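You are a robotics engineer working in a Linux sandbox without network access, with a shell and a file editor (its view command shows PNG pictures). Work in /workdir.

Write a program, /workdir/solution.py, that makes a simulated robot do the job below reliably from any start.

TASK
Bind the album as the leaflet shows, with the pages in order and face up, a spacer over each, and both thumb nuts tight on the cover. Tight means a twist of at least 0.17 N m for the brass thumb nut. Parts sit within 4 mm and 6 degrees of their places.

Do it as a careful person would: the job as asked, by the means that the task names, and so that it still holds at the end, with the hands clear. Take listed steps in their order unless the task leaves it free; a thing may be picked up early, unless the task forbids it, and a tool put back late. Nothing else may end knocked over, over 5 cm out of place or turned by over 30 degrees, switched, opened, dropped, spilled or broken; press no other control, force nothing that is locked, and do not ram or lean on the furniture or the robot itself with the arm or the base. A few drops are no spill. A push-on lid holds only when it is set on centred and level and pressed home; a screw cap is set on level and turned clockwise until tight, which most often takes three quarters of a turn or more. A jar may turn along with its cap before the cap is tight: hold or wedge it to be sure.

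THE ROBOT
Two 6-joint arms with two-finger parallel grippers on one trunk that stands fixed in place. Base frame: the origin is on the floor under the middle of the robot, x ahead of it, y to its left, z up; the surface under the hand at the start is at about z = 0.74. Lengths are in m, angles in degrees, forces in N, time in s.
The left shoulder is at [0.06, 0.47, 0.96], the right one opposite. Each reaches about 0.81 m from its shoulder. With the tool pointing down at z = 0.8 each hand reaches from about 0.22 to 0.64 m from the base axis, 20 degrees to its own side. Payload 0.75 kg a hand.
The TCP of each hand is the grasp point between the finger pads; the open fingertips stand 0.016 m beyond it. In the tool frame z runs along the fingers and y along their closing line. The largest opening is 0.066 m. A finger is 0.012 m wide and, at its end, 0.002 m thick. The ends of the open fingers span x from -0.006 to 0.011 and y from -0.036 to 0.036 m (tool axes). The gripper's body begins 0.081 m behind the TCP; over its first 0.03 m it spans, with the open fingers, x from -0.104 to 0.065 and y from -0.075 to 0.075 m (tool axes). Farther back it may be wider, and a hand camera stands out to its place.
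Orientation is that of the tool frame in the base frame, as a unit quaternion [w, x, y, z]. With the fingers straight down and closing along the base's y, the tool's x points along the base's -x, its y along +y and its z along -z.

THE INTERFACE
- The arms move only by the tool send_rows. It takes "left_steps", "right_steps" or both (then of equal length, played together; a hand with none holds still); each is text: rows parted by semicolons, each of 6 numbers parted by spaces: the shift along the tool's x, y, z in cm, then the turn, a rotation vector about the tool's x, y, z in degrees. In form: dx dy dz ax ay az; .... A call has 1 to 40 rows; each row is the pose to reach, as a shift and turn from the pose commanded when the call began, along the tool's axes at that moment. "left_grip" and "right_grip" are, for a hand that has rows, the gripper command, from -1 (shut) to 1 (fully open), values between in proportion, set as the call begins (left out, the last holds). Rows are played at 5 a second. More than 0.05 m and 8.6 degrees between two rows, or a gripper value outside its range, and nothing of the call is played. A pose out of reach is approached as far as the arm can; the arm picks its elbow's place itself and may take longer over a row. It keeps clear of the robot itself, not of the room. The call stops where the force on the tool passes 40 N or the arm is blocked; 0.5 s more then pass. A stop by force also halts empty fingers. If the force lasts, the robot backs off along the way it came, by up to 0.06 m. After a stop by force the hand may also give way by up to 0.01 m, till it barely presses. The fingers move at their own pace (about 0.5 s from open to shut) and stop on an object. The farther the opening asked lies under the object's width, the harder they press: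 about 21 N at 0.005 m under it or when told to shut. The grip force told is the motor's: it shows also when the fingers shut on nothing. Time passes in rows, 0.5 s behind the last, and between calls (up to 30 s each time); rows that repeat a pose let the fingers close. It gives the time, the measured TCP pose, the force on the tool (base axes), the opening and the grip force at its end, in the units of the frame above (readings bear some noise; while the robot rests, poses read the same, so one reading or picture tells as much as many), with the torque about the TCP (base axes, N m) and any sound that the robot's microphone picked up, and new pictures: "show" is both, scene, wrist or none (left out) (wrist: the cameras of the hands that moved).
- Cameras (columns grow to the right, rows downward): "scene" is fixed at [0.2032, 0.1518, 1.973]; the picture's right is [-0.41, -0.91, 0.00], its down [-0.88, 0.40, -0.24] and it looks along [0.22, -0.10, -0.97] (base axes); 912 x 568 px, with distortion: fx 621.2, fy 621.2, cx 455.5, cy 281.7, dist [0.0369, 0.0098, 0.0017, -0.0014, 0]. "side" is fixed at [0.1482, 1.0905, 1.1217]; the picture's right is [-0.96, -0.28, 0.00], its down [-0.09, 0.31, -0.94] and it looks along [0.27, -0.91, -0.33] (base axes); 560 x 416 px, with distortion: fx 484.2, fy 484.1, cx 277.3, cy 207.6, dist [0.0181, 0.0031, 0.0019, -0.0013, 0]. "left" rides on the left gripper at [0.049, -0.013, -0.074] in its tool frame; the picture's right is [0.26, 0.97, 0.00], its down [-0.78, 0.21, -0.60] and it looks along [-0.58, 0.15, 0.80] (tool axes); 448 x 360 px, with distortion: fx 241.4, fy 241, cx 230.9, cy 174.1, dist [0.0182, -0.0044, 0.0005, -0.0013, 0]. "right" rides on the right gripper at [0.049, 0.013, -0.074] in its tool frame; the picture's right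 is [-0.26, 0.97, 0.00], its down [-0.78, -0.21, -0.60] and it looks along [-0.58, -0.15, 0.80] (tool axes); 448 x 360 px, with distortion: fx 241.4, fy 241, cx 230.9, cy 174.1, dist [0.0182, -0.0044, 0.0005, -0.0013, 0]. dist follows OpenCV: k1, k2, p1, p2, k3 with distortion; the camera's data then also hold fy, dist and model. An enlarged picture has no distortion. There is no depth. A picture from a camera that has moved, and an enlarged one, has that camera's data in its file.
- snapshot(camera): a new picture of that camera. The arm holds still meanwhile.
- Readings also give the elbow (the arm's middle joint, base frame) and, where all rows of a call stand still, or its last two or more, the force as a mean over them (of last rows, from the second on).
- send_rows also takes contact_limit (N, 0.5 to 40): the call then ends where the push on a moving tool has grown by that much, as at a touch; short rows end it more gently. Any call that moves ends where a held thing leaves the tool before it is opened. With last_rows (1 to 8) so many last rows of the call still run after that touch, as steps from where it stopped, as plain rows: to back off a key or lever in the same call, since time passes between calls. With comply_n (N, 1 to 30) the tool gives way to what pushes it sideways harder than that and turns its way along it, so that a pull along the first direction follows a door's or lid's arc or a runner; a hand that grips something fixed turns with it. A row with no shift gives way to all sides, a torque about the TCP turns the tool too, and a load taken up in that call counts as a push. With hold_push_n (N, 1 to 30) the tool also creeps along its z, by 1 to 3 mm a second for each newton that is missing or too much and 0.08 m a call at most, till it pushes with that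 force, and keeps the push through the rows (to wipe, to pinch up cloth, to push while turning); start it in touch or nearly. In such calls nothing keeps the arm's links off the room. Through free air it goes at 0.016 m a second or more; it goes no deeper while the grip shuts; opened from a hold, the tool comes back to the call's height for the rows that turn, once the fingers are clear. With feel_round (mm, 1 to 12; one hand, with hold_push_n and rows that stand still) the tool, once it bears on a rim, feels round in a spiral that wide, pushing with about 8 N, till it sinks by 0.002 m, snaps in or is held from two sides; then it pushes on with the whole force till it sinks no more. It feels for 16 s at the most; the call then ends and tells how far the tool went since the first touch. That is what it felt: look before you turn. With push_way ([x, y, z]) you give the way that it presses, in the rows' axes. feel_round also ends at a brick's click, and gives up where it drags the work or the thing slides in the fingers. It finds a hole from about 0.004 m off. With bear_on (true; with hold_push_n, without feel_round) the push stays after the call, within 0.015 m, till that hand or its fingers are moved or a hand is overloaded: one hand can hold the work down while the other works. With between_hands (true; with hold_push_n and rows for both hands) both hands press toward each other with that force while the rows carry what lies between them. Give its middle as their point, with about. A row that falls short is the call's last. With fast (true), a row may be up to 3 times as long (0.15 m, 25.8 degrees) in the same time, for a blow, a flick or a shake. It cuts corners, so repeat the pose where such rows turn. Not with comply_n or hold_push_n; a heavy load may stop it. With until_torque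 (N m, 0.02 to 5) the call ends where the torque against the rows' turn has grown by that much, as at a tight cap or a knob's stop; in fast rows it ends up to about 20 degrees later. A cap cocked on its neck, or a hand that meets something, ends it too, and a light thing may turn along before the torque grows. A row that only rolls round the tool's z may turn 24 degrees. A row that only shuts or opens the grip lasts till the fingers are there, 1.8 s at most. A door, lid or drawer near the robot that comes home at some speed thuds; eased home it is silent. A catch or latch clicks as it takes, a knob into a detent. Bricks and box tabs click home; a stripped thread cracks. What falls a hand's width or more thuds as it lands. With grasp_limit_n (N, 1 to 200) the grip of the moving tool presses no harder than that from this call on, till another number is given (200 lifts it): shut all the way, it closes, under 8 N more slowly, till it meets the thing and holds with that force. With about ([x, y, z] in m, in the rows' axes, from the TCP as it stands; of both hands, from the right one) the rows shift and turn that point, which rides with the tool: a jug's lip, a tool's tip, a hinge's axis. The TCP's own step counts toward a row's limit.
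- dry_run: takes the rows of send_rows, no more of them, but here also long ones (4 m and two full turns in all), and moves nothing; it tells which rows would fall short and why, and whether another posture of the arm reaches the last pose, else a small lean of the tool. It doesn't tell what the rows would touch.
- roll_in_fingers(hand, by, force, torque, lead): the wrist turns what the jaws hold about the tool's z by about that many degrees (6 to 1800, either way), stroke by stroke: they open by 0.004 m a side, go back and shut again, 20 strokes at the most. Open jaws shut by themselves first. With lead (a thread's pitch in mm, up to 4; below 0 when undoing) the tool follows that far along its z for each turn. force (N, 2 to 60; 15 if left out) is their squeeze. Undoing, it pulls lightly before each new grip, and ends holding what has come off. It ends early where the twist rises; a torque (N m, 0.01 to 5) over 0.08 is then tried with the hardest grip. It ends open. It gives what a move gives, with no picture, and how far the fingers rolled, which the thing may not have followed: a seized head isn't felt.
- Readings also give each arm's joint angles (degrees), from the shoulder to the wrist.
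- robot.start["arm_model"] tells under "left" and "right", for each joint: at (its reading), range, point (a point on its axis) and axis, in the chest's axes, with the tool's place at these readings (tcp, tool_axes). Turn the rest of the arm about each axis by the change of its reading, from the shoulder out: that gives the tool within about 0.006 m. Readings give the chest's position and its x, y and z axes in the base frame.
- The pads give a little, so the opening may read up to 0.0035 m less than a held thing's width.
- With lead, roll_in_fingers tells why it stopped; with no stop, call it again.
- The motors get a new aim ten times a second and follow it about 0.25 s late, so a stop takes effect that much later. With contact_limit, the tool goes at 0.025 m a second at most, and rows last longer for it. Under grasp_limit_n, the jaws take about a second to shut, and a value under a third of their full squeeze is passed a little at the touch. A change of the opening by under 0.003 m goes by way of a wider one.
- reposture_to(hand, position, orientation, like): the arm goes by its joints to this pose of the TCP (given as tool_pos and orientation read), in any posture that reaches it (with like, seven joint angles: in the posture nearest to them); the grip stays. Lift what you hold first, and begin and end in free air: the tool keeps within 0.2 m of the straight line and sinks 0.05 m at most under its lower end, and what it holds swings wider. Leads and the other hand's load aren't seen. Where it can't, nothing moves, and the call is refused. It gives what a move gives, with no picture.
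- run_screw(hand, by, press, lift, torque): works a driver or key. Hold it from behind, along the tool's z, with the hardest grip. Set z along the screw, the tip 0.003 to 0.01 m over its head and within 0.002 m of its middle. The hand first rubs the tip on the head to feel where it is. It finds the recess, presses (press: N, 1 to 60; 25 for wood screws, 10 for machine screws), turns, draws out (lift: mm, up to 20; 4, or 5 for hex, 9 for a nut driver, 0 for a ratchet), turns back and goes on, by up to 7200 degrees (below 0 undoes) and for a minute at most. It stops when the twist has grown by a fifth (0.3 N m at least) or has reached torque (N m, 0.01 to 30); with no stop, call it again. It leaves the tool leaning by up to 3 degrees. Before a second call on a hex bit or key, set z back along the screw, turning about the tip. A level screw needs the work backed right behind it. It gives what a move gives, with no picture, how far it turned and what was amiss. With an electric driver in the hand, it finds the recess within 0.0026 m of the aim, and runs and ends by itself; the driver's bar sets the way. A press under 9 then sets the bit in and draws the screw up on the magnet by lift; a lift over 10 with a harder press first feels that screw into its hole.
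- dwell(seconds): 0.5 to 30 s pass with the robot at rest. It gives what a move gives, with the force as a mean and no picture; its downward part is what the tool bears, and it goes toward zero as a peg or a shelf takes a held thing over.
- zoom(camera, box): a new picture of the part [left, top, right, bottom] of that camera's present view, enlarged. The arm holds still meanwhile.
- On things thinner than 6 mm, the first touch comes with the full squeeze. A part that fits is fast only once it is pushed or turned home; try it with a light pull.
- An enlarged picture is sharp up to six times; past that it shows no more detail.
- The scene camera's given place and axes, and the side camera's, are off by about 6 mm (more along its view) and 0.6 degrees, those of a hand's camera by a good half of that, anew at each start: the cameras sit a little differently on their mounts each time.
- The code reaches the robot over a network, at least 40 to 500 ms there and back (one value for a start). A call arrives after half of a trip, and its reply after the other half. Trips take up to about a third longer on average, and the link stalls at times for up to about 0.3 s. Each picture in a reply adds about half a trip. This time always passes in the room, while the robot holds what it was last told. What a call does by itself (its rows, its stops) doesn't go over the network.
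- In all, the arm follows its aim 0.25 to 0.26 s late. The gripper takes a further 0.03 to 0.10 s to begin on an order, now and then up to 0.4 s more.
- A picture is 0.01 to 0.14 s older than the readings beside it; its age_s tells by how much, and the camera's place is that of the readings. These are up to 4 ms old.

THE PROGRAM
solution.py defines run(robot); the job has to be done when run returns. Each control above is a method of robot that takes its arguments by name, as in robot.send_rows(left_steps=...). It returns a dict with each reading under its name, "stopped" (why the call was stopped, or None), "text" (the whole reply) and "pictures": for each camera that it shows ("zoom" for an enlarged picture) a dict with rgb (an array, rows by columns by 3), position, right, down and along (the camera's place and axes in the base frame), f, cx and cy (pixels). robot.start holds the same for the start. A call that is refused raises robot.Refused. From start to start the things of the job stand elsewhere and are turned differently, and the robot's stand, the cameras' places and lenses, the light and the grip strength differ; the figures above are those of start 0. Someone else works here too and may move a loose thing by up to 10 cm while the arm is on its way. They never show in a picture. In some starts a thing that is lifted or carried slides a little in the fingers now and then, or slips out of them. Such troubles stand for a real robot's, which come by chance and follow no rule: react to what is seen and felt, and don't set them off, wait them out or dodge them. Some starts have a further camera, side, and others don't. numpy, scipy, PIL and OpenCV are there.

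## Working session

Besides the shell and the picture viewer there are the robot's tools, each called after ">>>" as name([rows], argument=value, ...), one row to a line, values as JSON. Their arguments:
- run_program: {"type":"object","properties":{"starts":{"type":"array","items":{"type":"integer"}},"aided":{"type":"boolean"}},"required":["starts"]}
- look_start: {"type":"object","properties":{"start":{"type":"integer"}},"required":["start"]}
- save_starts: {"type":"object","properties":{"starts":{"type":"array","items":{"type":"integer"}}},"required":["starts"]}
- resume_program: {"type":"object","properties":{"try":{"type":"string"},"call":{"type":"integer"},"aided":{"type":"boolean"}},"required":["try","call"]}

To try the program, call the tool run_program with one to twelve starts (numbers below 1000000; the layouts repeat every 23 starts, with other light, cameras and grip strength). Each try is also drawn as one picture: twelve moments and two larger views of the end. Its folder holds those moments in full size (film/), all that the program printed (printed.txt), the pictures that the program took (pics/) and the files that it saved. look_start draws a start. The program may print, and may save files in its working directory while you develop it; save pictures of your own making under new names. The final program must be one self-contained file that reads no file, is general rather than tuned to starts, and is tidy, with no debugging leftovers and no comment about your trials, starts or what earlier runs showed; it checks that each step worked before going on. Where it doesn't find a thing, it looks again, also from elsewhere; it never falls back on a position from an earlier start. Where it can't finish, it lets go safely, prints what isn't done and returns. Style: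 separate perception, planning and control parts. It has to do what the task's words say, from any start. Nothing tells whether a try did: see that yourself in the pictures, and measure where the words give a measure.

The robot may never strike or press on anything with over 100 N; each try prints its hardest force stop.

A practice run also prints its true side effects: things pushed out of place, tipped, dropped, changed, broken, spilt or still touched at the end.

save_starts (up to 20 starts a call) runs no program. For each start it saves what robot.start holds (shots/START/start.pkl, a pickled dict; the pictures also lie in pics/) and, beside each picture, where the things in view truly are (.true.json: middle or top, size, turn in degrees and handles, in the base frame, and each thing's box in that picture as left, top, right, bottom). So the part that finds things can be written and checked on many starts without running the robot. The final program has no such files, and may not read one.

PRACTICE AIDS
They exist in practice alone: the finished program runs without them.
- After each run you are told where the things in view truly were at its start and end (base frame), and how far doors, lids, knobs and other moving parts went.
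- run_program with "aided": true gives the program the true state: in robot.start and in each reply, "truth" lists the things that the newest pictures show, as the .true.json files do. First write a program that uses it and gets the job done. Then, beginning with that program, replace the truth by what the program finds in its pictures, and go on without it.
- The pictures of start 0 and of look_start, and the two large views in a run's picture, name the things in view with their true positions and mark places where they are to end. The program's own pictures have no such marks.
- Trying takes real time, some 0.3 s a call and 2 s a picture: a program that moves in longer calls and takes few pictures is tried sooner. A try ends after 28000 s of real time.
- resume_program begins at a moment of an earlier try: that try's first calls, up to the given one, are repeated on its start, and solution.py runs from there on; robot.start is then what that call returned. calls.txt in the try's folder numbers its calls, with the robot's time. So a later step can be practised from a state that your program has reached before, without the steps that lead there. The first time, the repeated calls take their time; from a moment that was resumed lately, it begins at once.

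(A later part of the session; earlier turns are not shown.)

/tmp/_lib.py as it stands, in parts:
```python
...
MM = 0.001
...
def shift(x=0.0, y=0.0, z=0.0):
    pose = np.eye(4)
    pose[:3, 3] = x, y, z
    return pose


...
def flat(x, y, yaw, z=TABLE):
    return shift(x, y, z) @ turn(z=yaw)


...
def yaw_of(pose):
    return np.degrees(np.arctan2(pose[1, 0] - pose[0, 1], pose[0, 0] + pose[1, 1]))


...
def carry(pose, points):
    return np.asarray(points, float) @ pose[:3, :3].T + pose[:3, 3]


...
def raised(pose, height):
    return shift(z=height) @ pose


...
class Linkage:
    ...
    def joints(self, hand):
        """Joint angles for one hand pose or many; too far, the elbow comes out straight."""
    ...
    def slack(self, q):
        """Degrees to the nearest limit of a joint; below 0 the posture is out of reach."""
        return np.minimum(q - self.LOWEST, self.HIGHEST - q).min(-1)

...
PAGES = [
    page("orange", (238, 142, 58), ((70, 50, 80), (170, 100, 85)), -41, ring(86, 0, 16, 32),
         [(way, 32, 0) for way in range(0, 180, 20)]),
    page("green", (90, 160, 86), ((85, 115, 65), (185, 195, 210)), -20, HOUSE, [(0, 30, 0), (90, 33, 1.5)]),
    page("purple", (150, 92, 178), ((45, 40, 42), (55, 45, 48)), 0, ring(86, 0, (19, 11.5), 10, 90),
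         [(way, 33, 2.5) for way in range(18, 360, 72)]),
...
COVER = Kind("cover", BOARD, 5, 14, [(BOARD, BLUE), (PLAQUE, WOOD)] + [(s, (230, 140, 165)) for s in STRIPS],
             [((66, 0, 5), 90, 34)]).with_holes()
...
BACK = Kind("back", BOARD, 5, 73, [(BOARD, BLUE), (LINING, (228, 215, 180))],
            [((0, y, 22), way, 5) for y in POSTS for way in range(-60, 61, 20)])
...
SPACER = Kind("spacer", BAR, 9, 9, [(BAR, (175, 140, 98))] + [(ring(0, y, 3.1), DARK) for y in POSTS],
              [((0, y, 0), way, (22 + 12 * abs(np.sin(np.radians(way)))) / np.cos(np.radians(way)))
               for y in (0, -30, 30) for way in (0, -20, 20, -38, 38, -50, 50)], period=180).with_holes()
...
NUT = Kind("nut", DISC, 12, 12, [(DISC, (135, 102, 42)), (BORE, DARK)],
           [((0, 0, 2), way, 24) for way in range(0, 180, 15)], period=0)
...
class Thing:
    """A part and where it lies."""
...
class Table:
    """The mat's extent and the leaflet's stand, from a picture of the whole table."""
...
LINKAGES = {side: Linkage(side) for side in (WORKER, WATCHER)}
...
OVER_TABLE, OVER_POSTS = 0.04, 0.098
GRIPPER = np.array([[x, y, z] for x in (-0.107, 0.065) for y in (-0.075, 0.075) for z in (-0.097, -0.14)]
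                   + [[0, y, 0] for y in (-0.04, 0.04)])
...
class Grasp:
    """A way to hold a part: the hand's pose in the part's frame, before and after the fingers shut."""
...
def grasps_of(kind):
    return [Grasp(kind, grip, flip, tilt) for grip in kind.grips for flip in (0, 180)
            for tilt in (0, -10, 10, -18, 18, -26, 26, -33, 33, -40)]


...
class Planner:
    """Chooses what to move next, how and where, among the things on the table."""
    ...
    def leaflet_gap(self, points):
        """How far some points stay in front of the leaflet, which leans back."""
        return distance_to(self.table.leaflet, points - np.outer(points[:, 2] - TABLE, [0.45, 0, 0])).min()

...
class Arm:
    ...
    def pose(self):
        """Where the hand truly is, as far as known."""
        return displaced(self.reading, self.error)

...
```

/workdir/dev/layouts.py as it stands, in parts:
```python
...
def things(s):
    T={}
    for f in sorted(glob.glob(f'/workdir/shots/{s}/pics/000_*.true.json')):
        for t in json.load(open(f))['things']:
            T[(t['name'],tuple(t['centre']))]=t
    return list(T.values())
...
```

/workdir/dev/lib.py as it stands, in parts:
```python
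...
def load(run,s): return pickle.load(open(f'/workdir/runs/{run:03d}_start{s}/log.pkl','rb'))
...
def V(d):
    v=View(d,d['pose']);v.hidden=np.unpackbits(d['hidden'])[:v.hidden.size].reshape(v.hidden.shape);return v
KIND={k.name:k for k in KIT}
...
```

```bash
cd /workdir; cat dev/src/s3_find.py dev/src/s3x_sight.py; cat dev/simplan.py; cat dev/lib.py
```

```text
# =============================================================================
# Perception: finding parts
# =============================================================================

class Thing:
    """A part and where it lies."""

    def __init__(self, kind, pose, score=1.0):
        self.kind, self.pose, self.score = kind, pose, score
        self.top = kind.thickness
        self.held = self.fallen = False

    @property
    def middle(self):
        return carry(self.pose, self.kind.middle)

    @property
    def footprint(self):
        return carry(self.pose, np.c_[self.kind.body, 0 * self.kind.body[:, 0]])[:, :2]


def features(rgb):
    """Brightness and two colour differences, on a log scale that is 0 for the mat."""
    r, g, b = np.moveaxis(np.log((np.asarray(rgb, np.float32) + 20) / (np.float32(MAT) + 20)), -1, 0)
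    return np.stack([(r + g + b) / 3, 1.6 * (r - g), 1.1 * (b - g)])


def template(kind, paint, yaw, pitch):
    """A part from above with a rim of mat, and the mask of both."""
    half = int((kind.radius + 8 * MM) / pitch) + 1
    fine = 3
    size = (2 * half + 1) * fine
    image, mask = np.full((size, size, 3), MAT, np.uint8), np.zeros((size, size), np.uint8)
    axes = turn(z=yaw)[:2, :2]

    def corners(polygon):
        return [np.round(((polygon - kind.middle[:2]) @ axes.T / pitch * fine + size // 2) * 8).astype(np.int32)]

    for polygon, colour in paint:
        cv2.fillPoly(image, corners(polygon * MM), colour, cv2.LINE_AA, 3)
    cv2.fillPoly(mask, corners(kind.body), 255, shift=3)
    cv2.polylines(mask, corners(kind.body), True, 255, int(14 * MM / pitch * fine), shift=3)
    image, mask = (cv2.resize(a, None, fx=1 / fine, fy=1 / fine, interpolation=cv2.INTER_AREA) for a in (image, mask))
    return features(cv2.GaussianBlur(image, (0, 0), 0.5)), mask.astype(np.float32) / 255


def colour_matcher(picture, seen, shape):
    """Rates templates by how their colours, with mat all round, go with a picture's."""
    spectra = rfft2(np.r_[picture, [(picture ** 2).sum(0), seen]].astype(np.float32), shape)

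    def rate(model, mask):
        own = rfft2(np.r_[model * mask, [(model ** 2).sum(0) * mask, mask]], shape).conj()
        sums = irfft2(np.r_[spectra * own[4], own[:4] * spectra[4], [(spectra[:3] * own[:3]).sum(0)]], shape)
        area = np.maximum(sums[4], 1.0)
        spread = np.maximum(sums[3] - (sums[:3] ** 2).sum(0) / area, 0) + 0.01 * area
        own_spread = np.maximum(sums[8] - (sums[5:8] ** 2).sum(0) / area, 0) + 0.01 * area
        match = (sums[9] - (sums[:3] * sums[5:8]).sum(0) / area) / np.sqrt(spread * own_spread)
        match -= 0.12 * length(np.moveaxis(sums[:3] - sums[5:8], 0, -1) * [0.5, 1, 1]) / area
        return match * np.minimum(1, area / mask.sum() / 0.6)

    return rate


def edge_field(picture):
    """The doubled direction of the edge at each pixel, as two planes, with a length of 1 where it is distinct."""
    down, across = np.gradient(picture, axis=(1, 2))
    field = ((across + 1j * down) ** 2).sum(0)
    return np.stack([field.real, field.imag]) / (abs(field) + 0.004)


def edge_matcher(picture, seen, shape):
    """Rates templates by their edges and mean colour, whatever lies round them."""
    inner = cv2.erode(seen.astype(np.float32), np.ones((3, 3)))
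    spectra = rfft2(np.r_[edge_field(picture), picture, [inner]].astype(np.float32) * inner, shape)

    def rate(model, mask):
        field = edge_field(model)
        edges = np.hypot(*field)
        body = (mask > 0.5) * (abs(model).max(0) > 0.2) * (1 - edges)
        own = rfft2(np.r_[field, model * body, [body, edges]].astype(np.float32), shape).conj()
        sums = irfft2(np.r_[spectra[2:5] * own[5] - own[2:5] * spectra[5], own[5:] * spectra[5],
                            [(spectra[:2] * own[:2]).sum(0)]], shape)
        colour = length(np.moveaxis(sums[:3], 0, -1) * [0.5, 1, 1]) / np.maximum(sums[3], 1.0)
        return sums[5] / np.maximum(sums[4], 0.6 * edges.sum()) - 0.5 * colour

    return rate


def search(view, kind, centre, half, yaws=None, count=1, z=TABLE, matcher=colour_matcher):
    """The best matches of a kind whose middle lies in a box round a centre, best first."""
    pitch = min(4 * MM, kind.radius / 8, np.ptp(kind.body, axis=0).min() / 8)
    if yaws is None:
        yaws = np.arange(0, max(kind.period, 1), 7.5)
    border = int((kind.radius + 8 * MM) / pitch) + 1
    image, seen, corner = view.from_above(centre, np.asarray(half) + border * pitch, pitch, z + kind.thickness)
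    rows, columns = (n - 2 * border for n in seen.shape)
    rate = matcher(features(image) * seen, seen, [cv2.getOptimalDFTSize(n) for n in seen.shape])
    best, best_yaw = np.full((rows, columns), -1.0), np.zeros((rows, columns))
    for yaw, paint in itertools.product(yaws, kind.paints):
        match = rate(*template(kind, paint, yaw, pitch))[:rows, :columns]
        best_yaw[match > best] = yaw
        best = np.maximum(best, match)
    found = []
    for _ in range(count):
        row, column = np.unravel_index(best.argmax(), best.shape)
        middle = corner + pitch * (np.array([column, row]) + border)
        found.append(Thing(kind, flat(*middle, best_yaw[row, column], z) @ shift(*-kind.middle), best[row, column]))
        body = (found[-1].footprint - corner) / pitch - border
        cv2.fillPoly(best, [np.round(body).astype(np.int32)], -1.0)
    return found


def overlap(first, second):
    """The share of the smaller of two footprints that the other covers."""
    hulls = [cv2.convexHull(thing.footprint.astype(np.float32) / MM) for thing in (first, second)]
    return cv2.intersectConvexConvex(*hulls)[0] / min(map(cv2.contourArea, hulls))


class Table:
    """The mat's extent and the leaflet's stand, from a picture of the whole table."""

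    PITCH, DEPTH, WIDTH = 4 * MM, 0.66, 1.26

    def __init__(self, view):
        image, seen, corner = view.from_above((0.55, 0.0), (0.45, 0.85), self.PITCH, TABLE)
        look = features(image)
        xs, ys = (corner[i] + self.PITCH * np.arange(seen.shape[1 - i]) for i in (0, 1))
        inner = np.outer(abs(ys) < 0.45, abs(xs - 0.52) < 0.18) & seen
        dim = inner & (look[0] < np.percentile(look[0][inner], 60))
        look -= np.median(look[:, dim], axis=1)[:, None, None]
        grey = seen & (np.hypot(look[1], look[2]) < 0.25)
        mat = grey & (look[0] < 0.6)

        def rim(band, axis):
            return (mat & band).sum(axis) < 0.1 * (seen & band).sum(axis) - 0.5

        self.near = xs[rim((abs(ys) < 0.45)[:, None], 0) & (xs < 0.45)].max(initial=0.19)
        sides = rim((xs > self.near + 0.02) & (xs < self.near + self.DEPTH - 0.02), 1)
        right, left = ys[sides & (ys < -0.35)].max(initial=-1), ys[sides & (ys > 0.35)].min(initial=1)
        middle = np.mean([y for y, found in ((right + self.WIDTH / 2, right > -1), (left - self.WIDTH / 2, left < 1))
                          if found] or [0])
        self.right, self.left = max(right, middle - self.WIDTH / 2), min(left, middle + self.WIDTH / 2)
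        far_half = np.outer((ys > self.right + 0.02) & (ys < self.left - 0.02),
                            (xs > self.near + 0.25) & (xs < self.near + self.DEPTH - 0.03))
        white = (far_half & grey & (look[0] > 0.7)).astype(np.uint8)
        blob = max(cv2.findContours(white, cv2.RETR_EXTERNAL, cv2.CHAIN_APPROX_SIMPLE)[0], key=cv2.contourArea)
        filled = cv2.drawContours(0 * white, [blob], 0, 1, cv2.FILLED)
        sheet = cv2.findNonZero(cv2.morphologyEx(filled, cv2.MORPH_OPEN, np.ones((3, 3))))
        self.leaflet = cv2.convexHull(sheet)[:, 0] * self.PITCH + corner

    def holds(self, points, margin=0.0):
        x, y = points[..., 0], points[..., 1]
        return ((x > self.near + margin) & (x < self.near + self.DEPTH - margin)
                & (y > self.right + margin) & (y < self.left - margin))


def shows_holes(view, thing):
    """Whether a thing is darker at both holes than beside them."""
    spots = np.array([[[0, y + along, 0] for along in (0, -8, 8)] for y in POSTS]) * MM + thing.top * UP
    nudges = np.array([[x, y, 0] for x in range(-2, 3) for y in range(-6, 7)])[:, None, None] * MM
    level = sample(np.log(view.rgb.mean(2) + 20), view.project(carry(thing.pose, spots + nudges)))
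    return (level[..., 1:].min(2) - level[..., 0]).min(1).max() > 0.17


def survey(view, table, wanted, known, ghosts=(), region=None):
    """Looks for parts all over the table or in a region, except where known things or proven ghosts lie."""
    centre, half = region or ((table.near + 0.29, (table.left + table.right) / 2), (0.31, table.WIDTH / 2))
    candidates = [thing for kind in dict.fromkeys(wanted)
                  for thing in search(view, kind, centre, half, count=KIT.count(kind) * 3 + 1)]
    wanted, found = list(wanted), []
    for thing in sorted(candidates, key=lambda thing: -thing.score - 2 * thing.kind.radius):
        if (thing.kind in wanted and thing.score > 0.5 and distance_to(table.leaflet, thing.middle) > 0
                and table.holds(thing.middle, -0.015 if thing.kind in (NUT, SPACER) else 0.005)
                and (thing.kind is not SPACER or shows_holes(view, thing))
                and all(overlap(thing, other) < 0.5 for other in found + known)
                and sum(ghost.kind is thing.kind and overlap(thing, ghost) > 0.6 for ghost in ghosts) < 2):
            thing.pose = fit_outline(view, thing.kind.outline, thing.pose, LYING, (2, 1.5, 1))[0]
            wanted.remove(thing.kind)
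            found.append(thing)
    return found


LYING = (4 * MM, 4 * MM, 0.3 * MM, 0.2, 0.2, 4.0)
UNSURE = (4 * MM, 4 * MM, 3 * MM, 2.0, 2.0, 4.0)
PROPPED = (8 * MM, 8 * MM, 8 * MM, 6.0, 6.0, 5.0)


def camera_mount(view, opening):
    """Where a hand's camera truly sits, from a view, in the hand's frame, of its fingers."""
    outline = finger_outline(opening)
    _, pixels, normals = trace(view, outline, np.eye(4))
    dark = cv2.GaussianBlur(np.minimum(view.rgb.max(2), 110), (0, 0), 2)
    points = outline.rows[:, :3]
    steps = np.arange(-12, 12.1, 0.75) * MM
    shifts = np.array(list(itertools.product(steps, steps, steps[::4])))
    pixels = view.project(points + shifts[:, None])
    contrast = abs(sample(dark, pixels + 3 * normals) - sample(dark, pixels - 3 * normals)).sum(1)
    fingers, share = fit_outline(view, outline, shift(*shifts[contrast.argmax()]), [3 * MM] * 3 + [0.15] * 3)
    return inverse(fingers) @ view.pose, share


# =============================================================================
# Perception: close views of single parts
# =============================================================================

def best_of(fits):
    """The best of some pairs of a pose and its quality."""
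    return max(fits, key=lambda fit: fit[1])


def spot(view, thing, spread):
    """Finds a lying thing near its pose, else farther off and turned any way; gives its pose and a quality."""
    kind, z = thing.kind, thing.pose[2, 3]

    def refined(guess, half):
        yaws = yaw_of(guess.pose) + (np.arange(-9, 10, 3) if kind.period else np.zeros(1))
        match = search(view, kind, guess.middle, (half, half), yaws, z=z)[0]
        pose, share = fit_outline(view, kind.outline, match.pose, LYING if view.levelled else UNSURE, (4, 2.5, 1.5, 1.5))
        return pose, match.score + share

    best = refined(thing, spread)
    if best[1] < 1.45:
        best = best_of([best, refined(search(view, kind, thing.middle, (0.08, 0.08), z=z)[0], 0.008)])
    return best


def spot_in_plane(view, kind, guess, spread, yaws):
    """The best match, on any ground, in the plane of a pose and round its middle, and its score."""
    camera, plane = view.pose, guess @ shift(z=-TABLE)
    view.pose = inverse(plane) @ camera
    match = search(view, kind, kind.middle, (spread, spread), yaws, matcher=edge_matcher)[0]
    view.pose = camera
    return plane @ match.pose, match.score


def unrolled(spacer):
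    """A spacer's pose without the roll about its length, which its outline hardly shows."""
    top = shift(z=SPACER.thickness)
    return spacer @ top @ turn(y=np.degrees(np.arctan2(spacer[2, 0], spacer[2, 2]))) @ inverse(top)


def spot_fallen(view, kind, guesses, spread, yaws=None):
    """Finds a thing that may lie on others, raised and tilted, from several guesses; gives its pose and a quality."""
    matches = [spot_in_plane(view, kind, guess, spread, yaws) for guess in guesses]
    fits = []
    for pose, _ in sorted(matches, key=lambda match: lean_of(match[0]) / 300 - match[1])[:6]:
        for reaches in ((8, 6, 4), (2.5, 1.5, 1.5)):
            pose, share = fit_outline(view, kind.outline, pose, LYING if kind is NUT else PROPPED, reaches)
            pose = unrolled(pose) if kind is SPACER else pose
        fits.append((pose, share + spot_in_plane(view, kind, pose, 4 * MM, [0])[1]))
    return best_of(fits)


def resting_poses(kind, middle, others):
    """Ways in which a part may have come to lie near a point, among or on other things."""
    others = [other for other in others if distance_to(other.footprint, middle) < 0.12]
    if kind is NUT:
        return [flat(*middle[:2], 0, TABLE + z) for z in {0.0} | {other.top for other in others if other.kind.radius > 0.06}]
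    highest = POST_TOP + 0.012 if any(other.kind is BACK for other in others) else 0.022
    leans = [(lean * np.cos(way), lean * np.sin(way)) for lean, count in ((0, 1), (14, 6), (28, 8))
             for way in np.arange(count) * 2 * np.pi / count]
    return [shift(*middle[:2], TABLE + z) @ turn(*lean) @ shift(*-kind.middle)
            for z in np.arange(0.004, highest, 0.016) for lean in leans
            if np.sin(np.radians(np.hypot(*lean))) * 0.5 * kind.radius < z + 0.006]


def sight_album(view, guess, count, reach):
    """Finds the album by all its edges, then the posts finely; gives its pose and the share of edges met."""
    others = view.blocks

    def stack_at(pose):
        view.blocks = others + [block(kind, pose @ shift(z=level_of(index)), -0.3)
                                for index, kind in enumerate(STACK[:count])]
        return pose

    whole, core = album_outline(count, True), album_outline(count, False)
    lean = 0.15 if view.levelled else 1.0
    pose = seek_outline(view, whole, stack_at(flat(*guess[:2, 3], yaw_of(guess))), (reach, reach, 0))
    pose, share = fit_outline(view, whole, stack_at(pose), (2 * MM, 2 * MM, lean * 3 * MM, lean, lean, 2), (4, 2.5, 1.5))
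    pose, _ = fit_outline(view, core, stack_at(pose), [0.3 * MM] * 3 + [0.05, 0.05, 0.2], (2, 1.5, 1.5))
    view.blocks = others
    return pose, share


def sight_part(view, kind, guess, reach, held):
    """Finds a part at the posts, which may have tipped or slid in the fingers; these hide some of it."""
    x = kind.grips[0][0][0] / MM
    view.blocks = [(guess, (x - 25, -20, kind.thickness / MM + 0.5), (x + 25, 20, 90))] if held else []
    lean = 0.3 if kind is SPACER else 1.5
    doubt = (3 * MM, 3 * MM, 3 * MM, lean, lean, 1.5)

    def fitted(pose, far):
        if far:
            pose = seek_outline(view, kind.outline, pose, (far, far, far / 2))
        pose, share = fit_outline(view, kind.outline, pose, doubt, (5, 3, 2, 1.5, 1.5))
        return pose, share - np.clip(length(offset(guess, pose)[:3]) / MM - 2, 0, 5) / 60

    fits = [fitted(guess, 0), fitted(guess, reach)]
    if best_of(fits)[1] < 0.9:
        fits += [fitted(guess @ shift(x * MM) @ turn(y=tip) @ shift(-x * MM), 6 * MM) for tip in (-4, 0, 3, 6, 10)]
    if best_of(fits)[1] < 0.75 and held:
        fits += [fitted(guess @ turn(x=roll), 25 * MM) for roll in (-5, 0, 5)]
    if best_of(fits)[1] < 0.93:
        fits += [fitted(pose, far) for pose, _ in sorted(fits, key=lambda fit: -fit[1])[:4] for far in (0, 5 * MM)]
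    return best_of(fits)


def sight_cover(view, guess, anew):
    """Finds the cover on the stack; if anew, it may have shifted and turned far."""
    guesses, reach = [guess], 8 * MM if anew else 4 * MM
    if anew:
        yaws = yaw_of(guess) + np.arange(-60, 61, 3)
        guesses.append(search(view, COVER, carry(guess, COVER.middle), (0.08, 0.08), yaws, z=guess[2, 3])[0].pose)
    doubt = (3 * MM, 3 * MM, 1.5 * MM if anew else 0.4 * MM, 0.4, 0.4, 2)
    poses = [seek_outline(view, COVER.outline, pose, (reach, reach, reach / 4)) for pose in guesses]
    return best_of(fit_outline(view, COVER.outline, pose, doubt, (4, 2.5, 1.5, 1.5)) for pose in poses)


def sight_post(view, foot):
    """Finds the end of a post that stands out of the cover."""
    end = Outline().rod(0, 0, 2.38, np.arange(66.5, 72.5, 0.5)).loop(ring(0, 0, 2.2, 12), 72.8, side=-1)
    return fit_outline(view, end, foot, (MM, MM, 0.01 * MM, 0.01, 0.01, 0.01), (4, 2.5, 1.5, 1.5))


def sight_nut(view, guess, reach, rise):
    """Finds a nut whose lean is known and whose height is known to about a rise."""
    pose = seek_outline(view, NUT.outline, guess, (reach, reach, rise))
    return fit_outline(view, NUT.outline, pose, (3 * MM, 3 * MM, rise / 2, 0.05, 0.05, 0.01), (4, 2.5, 1.5, 1.5))
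# planner only, on the true layouts
from lib import *
import lib,sys
from layouts import things as tr
from a21 import kind_of,truth_pose
def table_of(s):
    st=pickle.load(open(f'../shots/{s}/start.pkl','rb'))
    v=View(st['pictures']['scene']);v.pose=pose_from_grid(v)
    image, seen, corner = v.from_above((0.55, 0.0), (0.45, 0.85), 0.004, TABLE)
    xs, ys = (corner[i] + .004 * np.arange(seen.shape[1 - i]) for i in (0, 1))
    # paint the rim over the arms
    look=features(image);look-=np.median(look[:,abs(ys)<.6][:,:,(xs>.5)&(xs<.65)],axis=(1,2))[:,None,None]
    wood=((look[0]>.6)&(look[2]<-.15))[abs(ys)<.45].mean(0);near=xs[(wood>.5)&(xs<.36)].max(initial=.19)
    class W:
        def from_above(self,*a):
            im=image.copy();im[:,(xs<=near)&(xs>near-.02)]=WOOD;return im,seen,corner
    return Table(W())
def simulate(s,seed=None):
    tb=table_of(s);P=Planner(tb);rng=np.random.default_rng(seed)
    P.things=[Thing(kind_of(t['name']),truth_pose(t)) for t in tr(s) if 'leaf' not in t['name']]
    if seed is not None:
        for t in P.things:
            for _ in range(50 if rng.random()<.4 else 0):
                a=rng.uniform(0,7);d=rng.uniform(.03,.1);m=t.middle
                p=shift(m[0]+d*np.cos(a),m[1]+d*np.sin(a),TABLE)@turn(z=yaw_of(t.pose)+rng.uniform(-25,25))@shift(*-t.kind.middle);n=Thing(t.kind,p)
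                if tb.holds(n.footprint).all() and min(gaps_to(o,t.kind,p[None])[0] for o in [tb.leaflet]+[o.footprint for o in P.things if o is not t])>.01 and min(length(n.middle[:2]-l.shoulder[:2]) for l in LINKAGES.values())<.66: t.pose=p;break
    out=[];t0=time.time();hops=0
    try:
        for k in KIT:
            if not any(t.kind is k for t in P.things): out.append('(no %s)'%k.name);continue
            for i in range(12):
                m=P.next_move(k);g=m.grasp
                if m.pose is None: P.things.remove(m.thing);out.append(f'+{g.tilt or ""}');break
                site=P.is_site(m);hops+=1
                P.route(m.side,m.thing.pose@g.hold,m.pose@g.hold,carry(inverse(g.hold),np.c_[k.body,0*k.body[:,0]]))
                m.thing.pose=shift(*rng.normal(0,.004,2))@m.pose;out.append(f'{m.thing.kind.name[:3]}:{m.side[0]}{g.tilt or ""}'+('!%d'%(g.width/MM) if g.rough else ''))
                if site: P.album=m.thing;P.things.remove(m.thing);out.append('|');break
            else: raise Trouble('loop')
    except Trouble as e: out.append('TROUBLE '+str(e))
    print(s,np.round([tb.near,tb.leaflet[:,0].min()],2),None if P.album is None else (*np.round(P.album.pose[:2,3],2).tolist(),round(yaw_of(P.album.pose))),'%ds'%(time.time()-t0),hops,' '.join(out),flush=True)
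    return P
if __name__=='__main__':
    a=[x for x in sys.argv[1:] if not x.startswith('s')];seed=[int(x[1:]) for x in sys.argv[1:] if x.startswith('s')]
    for s in (map(int,a) if a else range(23)): simulate(s,seed[0]*100+s if seed else None)
import glob,re,os
_src=''.join(open(f).read() for f in sorted(glob.glob('/workdir/dev/src/s*.py')))
open('/tmp/_lib.py','w').write(_src)
exec(compile(_src,'/tmp/_lib.py','exec'))
import pickle,time
from plot import grid,panel
def load(run,s): return pickle.load(open(f'/workdir/runs/{run:03d}_start{s}/log.pkl','rb'))
def bgr(a): return np.clip(a[...,::-1],0,255).astype(np.uint8).copy()
def overlay(view,outline,pose,scale=2,im=None,col=(0,0,255)):
    if im is None: im=cv2.resize(bgr(view.rgb),None,fx=scale,fy=scale,interpolation=cv2.INTER_CUBIC)
    for u in trace(view,outline,pose)[1]:
        cv2.circle(im,tuple(int(round(((v+.5)*scale-.5)*16)) for v in u),14,col,-1,cv2.LINE_AA,4)
    return im
def V(d):
    v=View(d,d['pose']);v.hidden=np.unpackbits(d['hidden'])[:v.hidden.size].reshape(v.hidden.shape);return v
KIND={k.name:k for k in KIT}
def say(*a):pass
def note(*a,**k):pass
def mmdeg(o): return np.round(np.asarray(o) * [1e3, 1e3, 1e3, 1, 1, 1][:len(o)], 1)
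np.set_printoptions(suppress=True, linewidth=200)
```

```bash
cd /workdir; ls runs/041_start18 | head; grep -v "sight\|settle" runs/041_start18/say.txt | cut -c1-170 | tail -40; cd dev; python - <<'E'
from layouts import things
import numpy as np
for s in range(23):
    r=[]
    for t in things(s):
        c=np.array(t.get('centre') or t.get('middle'))
        d=min(np.hypot(c[0]-.06,c[1]-y) for y in (.47,-.47))
        if d>.64 and 'leaf' not in t['name']: r.append((t['name'][:14],np.round(c[:2],3).tolist(),round(d,3),t.get('yaw')))
    print(s,r)
E
```

```text
calls.txt
film
film.png
log.pkl
pics
printed.txt
say.txt
solution.py
states.pkl
[283] grasp off [-1.7  0.2 -1.4  0.   0.1  0.1]
[284] closed 0.0209 33.2 off [-1.5  0.2 -1.5  0.   0.1  0.1]
[287] post True [ 1.3 -0.7  0.8  0.7] [-0.4  0.3 -0.1  0.1  0.2 -0.1]
[302] CHECKPOINT threading the pink page
[306] map album 0.79 [-2.7  3.3  0.   0.   0.   0.1]
[306] map 5 of 5 []
[306] move pink page left tilt -10  [0.53  0.216] -> (array([0.406, 0.059]), -90)
[307] look left pink page grid True quality 1.87 moved [-4.  -1.8  0.1 -0.   0.  -0. ] err [-0.5 -0.6  0.4  0.7]
[308] look left pink page grid True quality 1.83 moved [-0.1  0.3  0.1  0.1 -0.   0.1] err [-0.5 -0.5  0.3  1. ]
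[310] grasp off [-0.5  2.2  0.2 -0.  -0.3  0.1]
[311] closed 0.0304 32.9 off [ 0.3  1.1  0.3 -0.  -0.3  0. ]
[313] placed 0.0304 [-0.6 -1.1  0.7  0.  -0.2 -0.1]
[315] move pink page right tilt 0  [ 0.402 -0.011] -> None
[319] look right pink page grid True quality 1.88 moved [ 1.5 -9.2  0.3 -0.1 -0.  -0.1] err [-2.6  0.2 -4.   5.5]
[320] look right pink page grid True quality 1.82 moved [ 0.6  0.3  0.   0.1 -0.   0. ] err [-2.9  0.2 -3.7  5.7]
[322] grasp off [-0.1 -1.8 -0.9 -0.4  0.4 -0.4]
[323] closed 0.0304 32.9 off [-0.3 -0.8 -0.7 -0.3  0.2 -0.1]
[326] post True [ 1.  -0.7  0.6  0.6] [-0.1  0.4 -0.6 -0.3 -0.1  0.1]
[342] CHECKPOINT threading the spacer
[346] map album 0.88 [-1.4  2.5  0.   0.   0.  -0.2]
[346] map 4 of 4 []
[346] TROUBLE threading the spacer no spacer can be reached 
[349] map album 0.88 [-1.4  2.5  0.   0.   0.  -0.2]
[349] map 4 of 4 []
[349] TROUBLE threading the spacer no spacer can be reached 
[352] map album 0.88 [-1.3  2.5  0.   0.   0.  -0.2]
[352] map 4 of 4 []
[352] TROUBLE threading the spacer no spacer can be reached 
[355] map album 0.88 [-1.3  2.6  0.   0.   0.  -0.3]
[355] map 4 of 4 []
[355] TROUBLE threading the spacer no spacer can be reached 
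[358] map album 0.88 [-1.3  2.6  0.   0.   0.  -0.2]
[358] map 4 of 4 []
[358] TROUBLE threading the spacer no spacer can be reached 
[361] map album 0.88 [-1.4  2.5  0.   0.   0.  -0.2]
[361] map 4 of 4 []
[361] TROUBLE threading the spacer no spacer can be reached 
[364] map album 0.88 [-1.4  2.5  0.   0.   0.  -0.2]
[364] map 4 of 4 []
[364] real 582.411598443985
0 [('album back', [0.606, 0.064], np.float64(0.68), -14.0)]
1 []
2 []
3 [('album back', [0.543, 0.022], np.float64(0.659), 162.0)]
4 []
5 [('album back', [0.509, 0.0], np.float64(0.65), 5.0), ('album spacer', [0.607, -0.131], np.float64(0.644), 27.0), ('album spacer', [0.709, -0.219], np.float64(0.696), -19.0), ('album spacer', [0.734, -0.398], np.float64(0.678), 87.0)]
6 []
7 []
8 []
9 [('album back', [0.535, 0.029], np.float64(0.648), 7.0), ('album spacer', [0.683, -0.123], np.float64(0.713), 139.0), ('album spacer', [0.685, -0.205], np.float64(0.679), -92.0), ('album spacer', [0.743, -0.384], np.float64(0.688), -110.0)]
10 [('album back', [0.566, 0.019], np.float64(0.678), 3.0), ('album spacer', [0.632, -0.159], np.float64(0.651), 178.0)]
11 []
12 []
13 [('album spacer', [0.546, -0.046], np.float64(0.645), -93.0), ('album spacer', [0.586, 0.093], np.float64(0.647), -93.0)]
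14 [('album spacer', [0.629, -0.064], np.float64(0.699), -21.0)]
15 [('album spacer', [0.625, 0.069], np.float64(0.693), 160.0), ('album spacer', [0.632, -0.141], np.float64(0.66), 32.0), ('brass thumb nu', [0.595, -0.027], np.float64(0.695), -153.0)]
16 [('album spacer', [0.64, -0.09], np.float64(0.693), -116.0)]
17 [('album spacer', [0.626, -0.087], np.float64(0.683), 41.0)]
18 [('album spacer', [0.727, -0.244], np.float64(0.704), -179.0)]
19 []
20 [('album spacer', [0.647, -0.167], np.float64(0.661), -72.0)]
21 [('brass thumb nu', [0.535, 0.032], np.float64(0.646), -109.0)]
22 [('album spacer', [0.565, -0.034], np.float64(0.667), 3.0)]
```

View /workdir/shots/18/pics/000_scene.png

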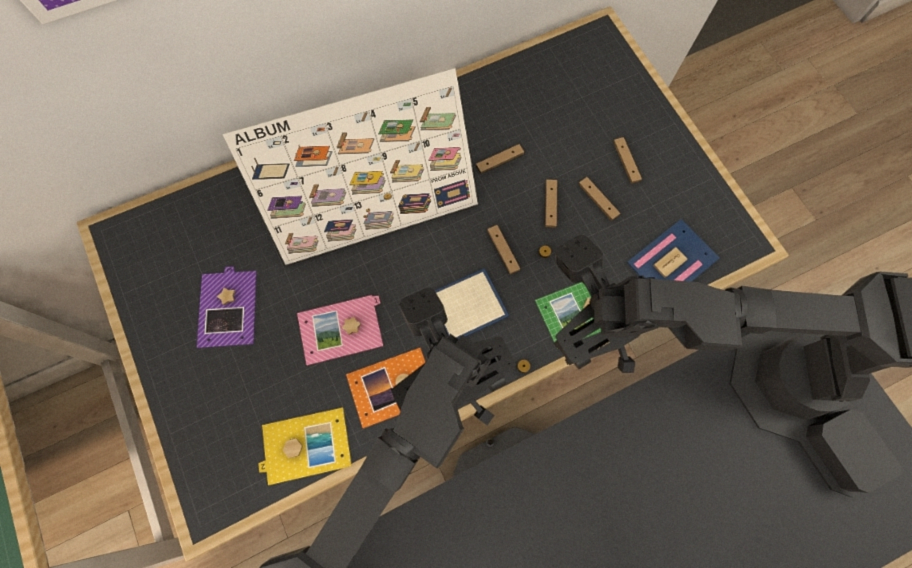

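```bash
cd /workdir/dev; cat > g1.py <<'E'
from simplan import *
import sys
L=load(41,18)
m=[kw for t,kw in L if t=='map'][-1]
v=V(m['view']);tb=Table(V([kw for t,kw in L if t=='map'][0]['view']))
print(np.round(tb.leaflet,3).tolist())
for n,p,s in m['things']: print(n,np.round(p[:2,3],3),round(yaw_of(p)))
P=Planner(tb)
th=[Thing(KIND[n],p) for n,p,s in m['things'] if n=='spacer'][0]
P.things=[th]
lk=LINKAGES['right']
rows=[]
for g in grasps_of(SPACER):
    h=th.pose@g.reach
    q=lk.joints(h)
    s0=lk.slack(q);s1=lk.slack(lk.joints(raised(h,OVER_POSTS)))
    gap=P.leaflet_gap(carry(h,GRIPPER))
    if s0>-2: rows.append((round(s0,1),round(s1,1),round(gap*1e3),g.tilt,round(g.width*1e3),np.round(g.reach[1,3]*1e3),np.round(q).tolist()))
for r in sorted(rows,reverse=True)[:30]: print(r)
E
python g1.py
```

```text
[[0.914, 0.272], [0.794, 0.272], [0.71, 0.268], [0.706, 0.252], [0.686, 0.088], [0.674, -0.012], [0.666, -0.08], [0.662, -0.116], [0.662, -0.148], [0.666, -0.152], [0.758, -0.184], [0.902, -0.232], [0.914, -0.232]]
cover [ 0.376 -0.517] 102
spacer [ 0.731 -0.243] 1
nut [ 0.303 -0.071] 0
nut [ 0.494 -0.224] 0
(np.float64(6.0), np.float64(15.7), 61, -40, 49, np.float64(-30.0), [11.0, 67.0, 45.0, 33.0, 37.0, -51.0])
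(np.float64(4.1), np.float64(13.7), 40, -40, 49, np.float64(0.0), [14.0, 69.0, 41.0, 29.0, 37.0, -46.0])
(np.float64(2.0), np.float64(5.9), 72, 33, 49, np.float64(-30.0), [12.0, 71.0, 34.0, 21.0, 48.0, 140.0])
(np.float64(1.2), np.float64(8.7), 17, -40, 49, np.float64(30.0), [16.0, 72.0, 35.0, 25.0, 39.0, -39.0])
(np.float64(0.4), np.float64(1.1), 44, -33, 49, np.float64(-30.0), [12.0, 73.0, 30.0, 20.0, 50.0, -39.0])
(np.float64(-1.0), np.float64(4.3), 77, -40, 37, np.float64(-30.0), [8.0, 74.0, 30.0, 36.0, 51.0, -61.0])
(np.float64(-1.5), np.float64(-2.2), 45, 33, 49, np.float64(0.0), [14.0, 74.0, 27.0, 19.0, 50.0, 145.0])
```

```bash
cd /workdir/dev; cat > g2.py <<'E'
from lib import *
lk=LINKAGES['right']
def limit(kind,grasps,need):
    out=[]
    for yaw in range(0,360 if kind.period==360 else 180,15):
        best=0
        for r in np.arange(.6,.82,.004):
            p=flat(.06+r,-.47,yaw)@shift(*-kind.middle)
            h=p@np.array([g.reach for g in grasps])
            s=np.minimum(lk.slack(lk.joints(h)),lk.slack(lk.joints(raised(h,OVER_POSTS)))+4)
            if s.max()>need: best=r
        out.append(round(best*1e3))
    return out
def mk(ys,ways,tilts):
    return [Grasp(SPACER,(np.array([0,y,0])*MM,w,.04),f,t) for y in ys for w in ways for f in (0,180) for t in tilts]
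W=(0,-20,20,-38,38,-50,50);T=(0,-10,10,-18,18,-26,26,-33,33,-40)
for name,g in (('now',mk((0,-30,30),W,T)),('47',mk((0,-30,30),W,T+(-47,))),('47,42',mk((0,-30,30,-42,42),W,T+(-47,)))):
    for need in (6,3): print(name,need,limit(SPACER,g,need))
for k in (NUT,BACK,COVER,PAGES[1]):
    for T2 in (T,T+(-47,)):
        print(k.name,T2[-1],limit(k,[Grasp(k,gr,f,t) for gr in k.grips for f in (0,180) for t in T2],6))
E
python g2.py
```

```text
now 6 [680, 700, 724, 732, 736, 740, 744, 740, 736, 732, 724, 700]
now 3 [688, 712, 732, 744, 748, 752, 752, 752, 748, 744, 732, 712]
47 6 [684, 712, 736, 744, 748, 748, 744, 748, 748, 744, 736, 712]
47 3 [692, 720, 744, 756, 760, 764, 764, 764, 760, 756, 744, 720]
47,42 6 [684, 712, 740, 752, 760, 756, 756, 756, 760, 752, 740, 712]
47,42 3 [696, 720, 748, 764, 768, 776, 776, 776, 768, 764, 748, 720]
nut -40 [716, 716, 716, 716, 716, 716, 716, 716, 716, 716, 716, 716]
nut -47 [720, 720, 720, 720, 720, 720, 720, 720, 720, 720, 720, 720]
back -40 [764, 784, 792, 788, 776, 764, 748, 732, 712, 696, 680, 660, 640, 660, 680, 696, 712, 732, 748, 764, 776, 788, 792, 784]
back -47 [772, 796, 804, 800, 792, 776, 764, 744, 728, 708, 692, 672, 648, 672, 692, 708, 728, 744, 764, 776, 792, 800, 804, 796]
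cover -40 [712, 704, 688, 664, 632, 604, 0, 604, 636, 668, 696, 712, 720, 712, 696, 668, 636, 604, 0, 604, 632, 664, 688, 704]
cover -47 [724, 716, 696, 668, 632, 604, 0, 604, 636, 672, 704, 724, 732, 724, 704, 672, 636, 604, 0, 604, 632, 668, 696, 716]
green page -40 [696, 692, 680, 656, 680, 704, 712, 712, 700, 680, 708, 724, 732, 724, 704, 680, 700, 712, 712, 704, 680, 656, 676, 692]
green page -47 [696, 704, 688, 660, 688, 712, 712, 724, 712, 684, 716, 736, 732, 736, 712, 684, 712, 724, 712, 712, 688, 660, 684, 704]
```

```bash
cd /workdir/dev; cat f5.py; python f5.py 41 39 2>&1 | cut -c1-200 | head -60; tail -5 ../runs/041_start13/printed.txt; ls ../runs | tail -30
```

```text
# true turn of the nut in the last strokes
from lib import *
import sys
for f in sorted(sum((glob.glob(f'../runs/{int(r):03d}_*/log.pkl') for r in sys.argv[1:]),[])):
    calls=[d for t,d in pickle.load(open(f,'rb')) if t=='call']
    st=[(int(l.split()[0][1:-1]),l.split()) for l in open(f.replace('log.pkl','say.txt')) if ' stroke ' in l]
    def state(rng,p):
        for i in rng:
            if not 0<=i<len(calls): break
            c=calls[i];T=c['reply'].get('truth') or []
            if not('show' in c['kw'] or c['name'] in('zoom','snapshot')): continue
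            cov=[t for t in T if 'cover' in t['name']];N=[t for t in T if 'nut' in t['name'] and length(np.array(t['centre'][:2])-p)<.025]
            if cov and N: return N[0]['yaw']-cov[0]['yaw']
    out=[]
    for n,l in st:
        if l[2]=='0.12' and l[3]=='False': continue
        p=np.array(calls[n-1]['reply']['right_tool_pos'][:2])
        a,b=state(range(n-2,n-9,-1),p),state(range(n,n+14),p)
        out.append(f"{'F' if l[2]=='0.12' else 's'}{'' if l[3]=='True' else '!'}{l[4]}:"+('?' if a is None or b is None else '%d'%wrapped(a-b-(120 if l[2]=='0.12' else 0))if l[2]!='0.12' else '%d'%((a-b)%360)))
    print(f[8:-8],' '.join(out[:14]))
039_start10 F213:186 s13:12 F216:201 F5:7 s5:2 s6:5 s5:?
039_start11 
039_start12 F158:161 s17:6 F201:207 s18:6 s27:12 s20:?
039_start13 
039_start14 F237:223 s21:6 F213:213 s27:10 s23:6 s31:?
039_start16 F206:191 s42:12 F209:195 s49:17 s13:14 s7:?
039_start8 
039_start9 F228:217 s9:0 F209:192 s10:10 s7:3 s10:?
041_start13 F164:169 s24:5 F189:176 s15:3 s30:7 s17:?
041_start15 F219:203 s22:26 F234:212 s13:0 s19:1 s12:?
041_start17 F226:198 s15:7 F230:201 s16:7 s14:4 s15:?
041_start18 
041_start19 F215:201 s6:6 F212:221 s33:0 s!63:19 F24:11 s27:0 s29:?
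041_start20 F236:220 s33:22 F245:236 s27:2 s34:6 s28:?
041_start21 F194:198 s11:7
041_start22 F216:214 s44:22 F131:147 s47:8 s!64:26 s31:0 s10:?
The album is bound.
035_start2
035_start3
036_start1
037_start4
037_start5
037_start6
037_start7
038_start0
039_start10
039_start11
039_start12
039_start13
039_start14
039_start16
039_start8
039_start9
040_start0
040_start19
040_start2
040_start21
040_start4
040_start6
041_start13
041_start15
041_start17
041_start18
041_start19
041_start20
041_start21
041_start22
```

```bash
cd /workdir; for s in 22 19 20; do grep " stroke " runs/041_start$s/say.txt | grep -v "0.12 False" | cut -c1-150; echo; done; grep " stroke " runs/041_start22/say.txt | head -8 | cut -c1-150
```

```text
[519] stroke 0.12 True 216 [4.0, 2.9, 11.5] 0.023 [0.02, -0.05, -0.2] z 70.5 -0.8 -2.6 0.4
[526] stroke 0.24 True 44 [0.3, -0.1, 12.6] 0.0214 [-0.02, -0.09, -0.18] z 70.0 -0.2 -2.7 1.0
[605] stroke 0.12 True 131 [0.9, -0.8, 12.1] 0.0214 [0.02, -0.09, -0.21] z 74.0 -0.2 -4.6 0.5
[613] stroke 0.24 True 47 [-3.1, -1.4, 11.6] 0.0192 [-0.08, 0.13, 0.01] z 73.9 -0.9 -4.0 2.5
[624] stroke 0.24 False 64 [1.5, 1.6, 12.3] 0.0214 [0.19, -0.28, 0.21] z 68.9 -0.1 -4.5 6.4
[641] stroke 0.24 True 31 [1.7, 0.8, 12.2] 0.0221 [0.02, -0.06, -0.07] z 70.3 -0.2 -3.0 -0.4
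[651] stroke 0.24 True 10 [0.2, 0.8, 11.9] 0.0214 [0.04, -0.12, -0.05] z 69.9 -0.2 -1.6 -1.0

[481] stroke 0.12 True 215 [2.0, 0.5, 14.4] 0.0213 [-0.04, 0.09, -0.28] z 70.8 -0.5 -2.6 2.1
[487] stroke 0.24 True 6 [-0.8, 0.3, 13.8] 0.0221 [0.02, -0.06, -0.08] z 70.1 -0.5 -0.2 2.1
[560] stroke 0.12 True 212 [3.1, 1.1, 13.4] 0.0213 [0.07, -0.1, -0.24] z 72.2 -0.5 -3.2 1.6
[569] stroke 0.24 True 33 [-1.6, -0.8, 13.8] 0.0215 [0.1, 0.06, -0.1] z 72.6 -0.5 -4.8 1.3
[579] stroke 0.24 False 63 [0.7, 0.7, 11.5] 0.0215 [0.03, -0.11, 0.41] z 69.8 -0.5 -4.6 6.9
[587] stroke 0.12 True 24 [-0.3, 0.6, 12.6] 0.0215 [-0.03, 0.02, -0.35] z 69.6 -0.4 -2.9 0.1
[594] stroke 0.24 True 27 [-1.3, 0.3, 12.7] 0.0215 [0.03, -0.1, -0.21] z 70.2 -0.5 -3.0 0.4
[604] stroke 0.24 True 29 [-1.4, 0.5, 13.6] 0.0213 [0.05, 0.02, -0.24] z 71.3 -0.9 -3.7 0.9

[459] stroke 0.12 True 236 [0.1, 0.3, 13.5] 0.0213 [0.0, 0.05, -0.23] z 69.6 0.0 -2.1 1.9
[465] stroke 0.24 True 33 [-1.7, -0.9, 12.3] 0.0213 [0.0, -0.08, -0.29] z 69.5 -0.0 -1.9 1.3
[553] stroke 0.12 True 245 [0.7, 0.6, 14.4] 0.0216 [0.12, -0.07, -0.16] z 73.9 -0.1 -3.1 0.0
[561] stroke 0.24 True 27 [-1.0, 0.5, 11.1] 0.0213 [0.09, -0.12, -0.16] z 72.3 -0.0 -2.7 0.4
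[573] stroke 0.24 True 34 [-1.1, -0.4, 12.9] 0.0216 [0.01, -0.05, -0.23] z 68.3 0.0 -2.6 0.8
[583] stroke 0.24 True 28 [-2.4, -2.4, 13.5] 0.0216 [0.1, -0.18, -0.02] z 71.7 0.0 -3.6 0.1

[461] stroke 0.12 False 211 [1.9, 2.1, 9.3] 0.0214 [0.0, 0.17, 0.06] z 72.4 -0.1 -1.1 4.6
[470] stroke 0.12 False 299 [1.1, 1.4, 11.7] 0.0227 [0.08, -0.06, 0.04] z 73.2 -0.3 -1.3 10.0
[478] stroke 0.12 False 299 [1.7, 2.4, 11.7] 0.0214 [-0.04, -0.02, 0.15] z 73.9 -0.6 -2.8 10.3
[488] stroke 0.12 False 299 [3.2, 2.7, 11.1] 0.0227 [0.05, 0.02, 0.08] z 73.8 -0.8 -1.5 11.2
[496] stroke 0.12 False 298 [3.5, 1.9, 11.2] 0.0214 [-0.08, 0.15, 0.14] z 70.6 -0.7 -3.4 12.9
[504] stroke 0.12 False 298 [1.8, 0.4, 11.6] 0.0227 [-0.02, 0.02, 0.1] z 71.5 -0.2 -0.9 11.2
[511] stroke 0.12 False 299 [1.1, 0.5, 13.1] 0.0214 [-0.05, 0.07, 0.04] z 70.9 -1.3 -2.2 5.8
[519] stroke 0.12 True 216 [4.0, 2.9, 11.5] 0.023 [0.02, -0.05, -0.2] z 70.5 -0.8 -2.6 0.4
```

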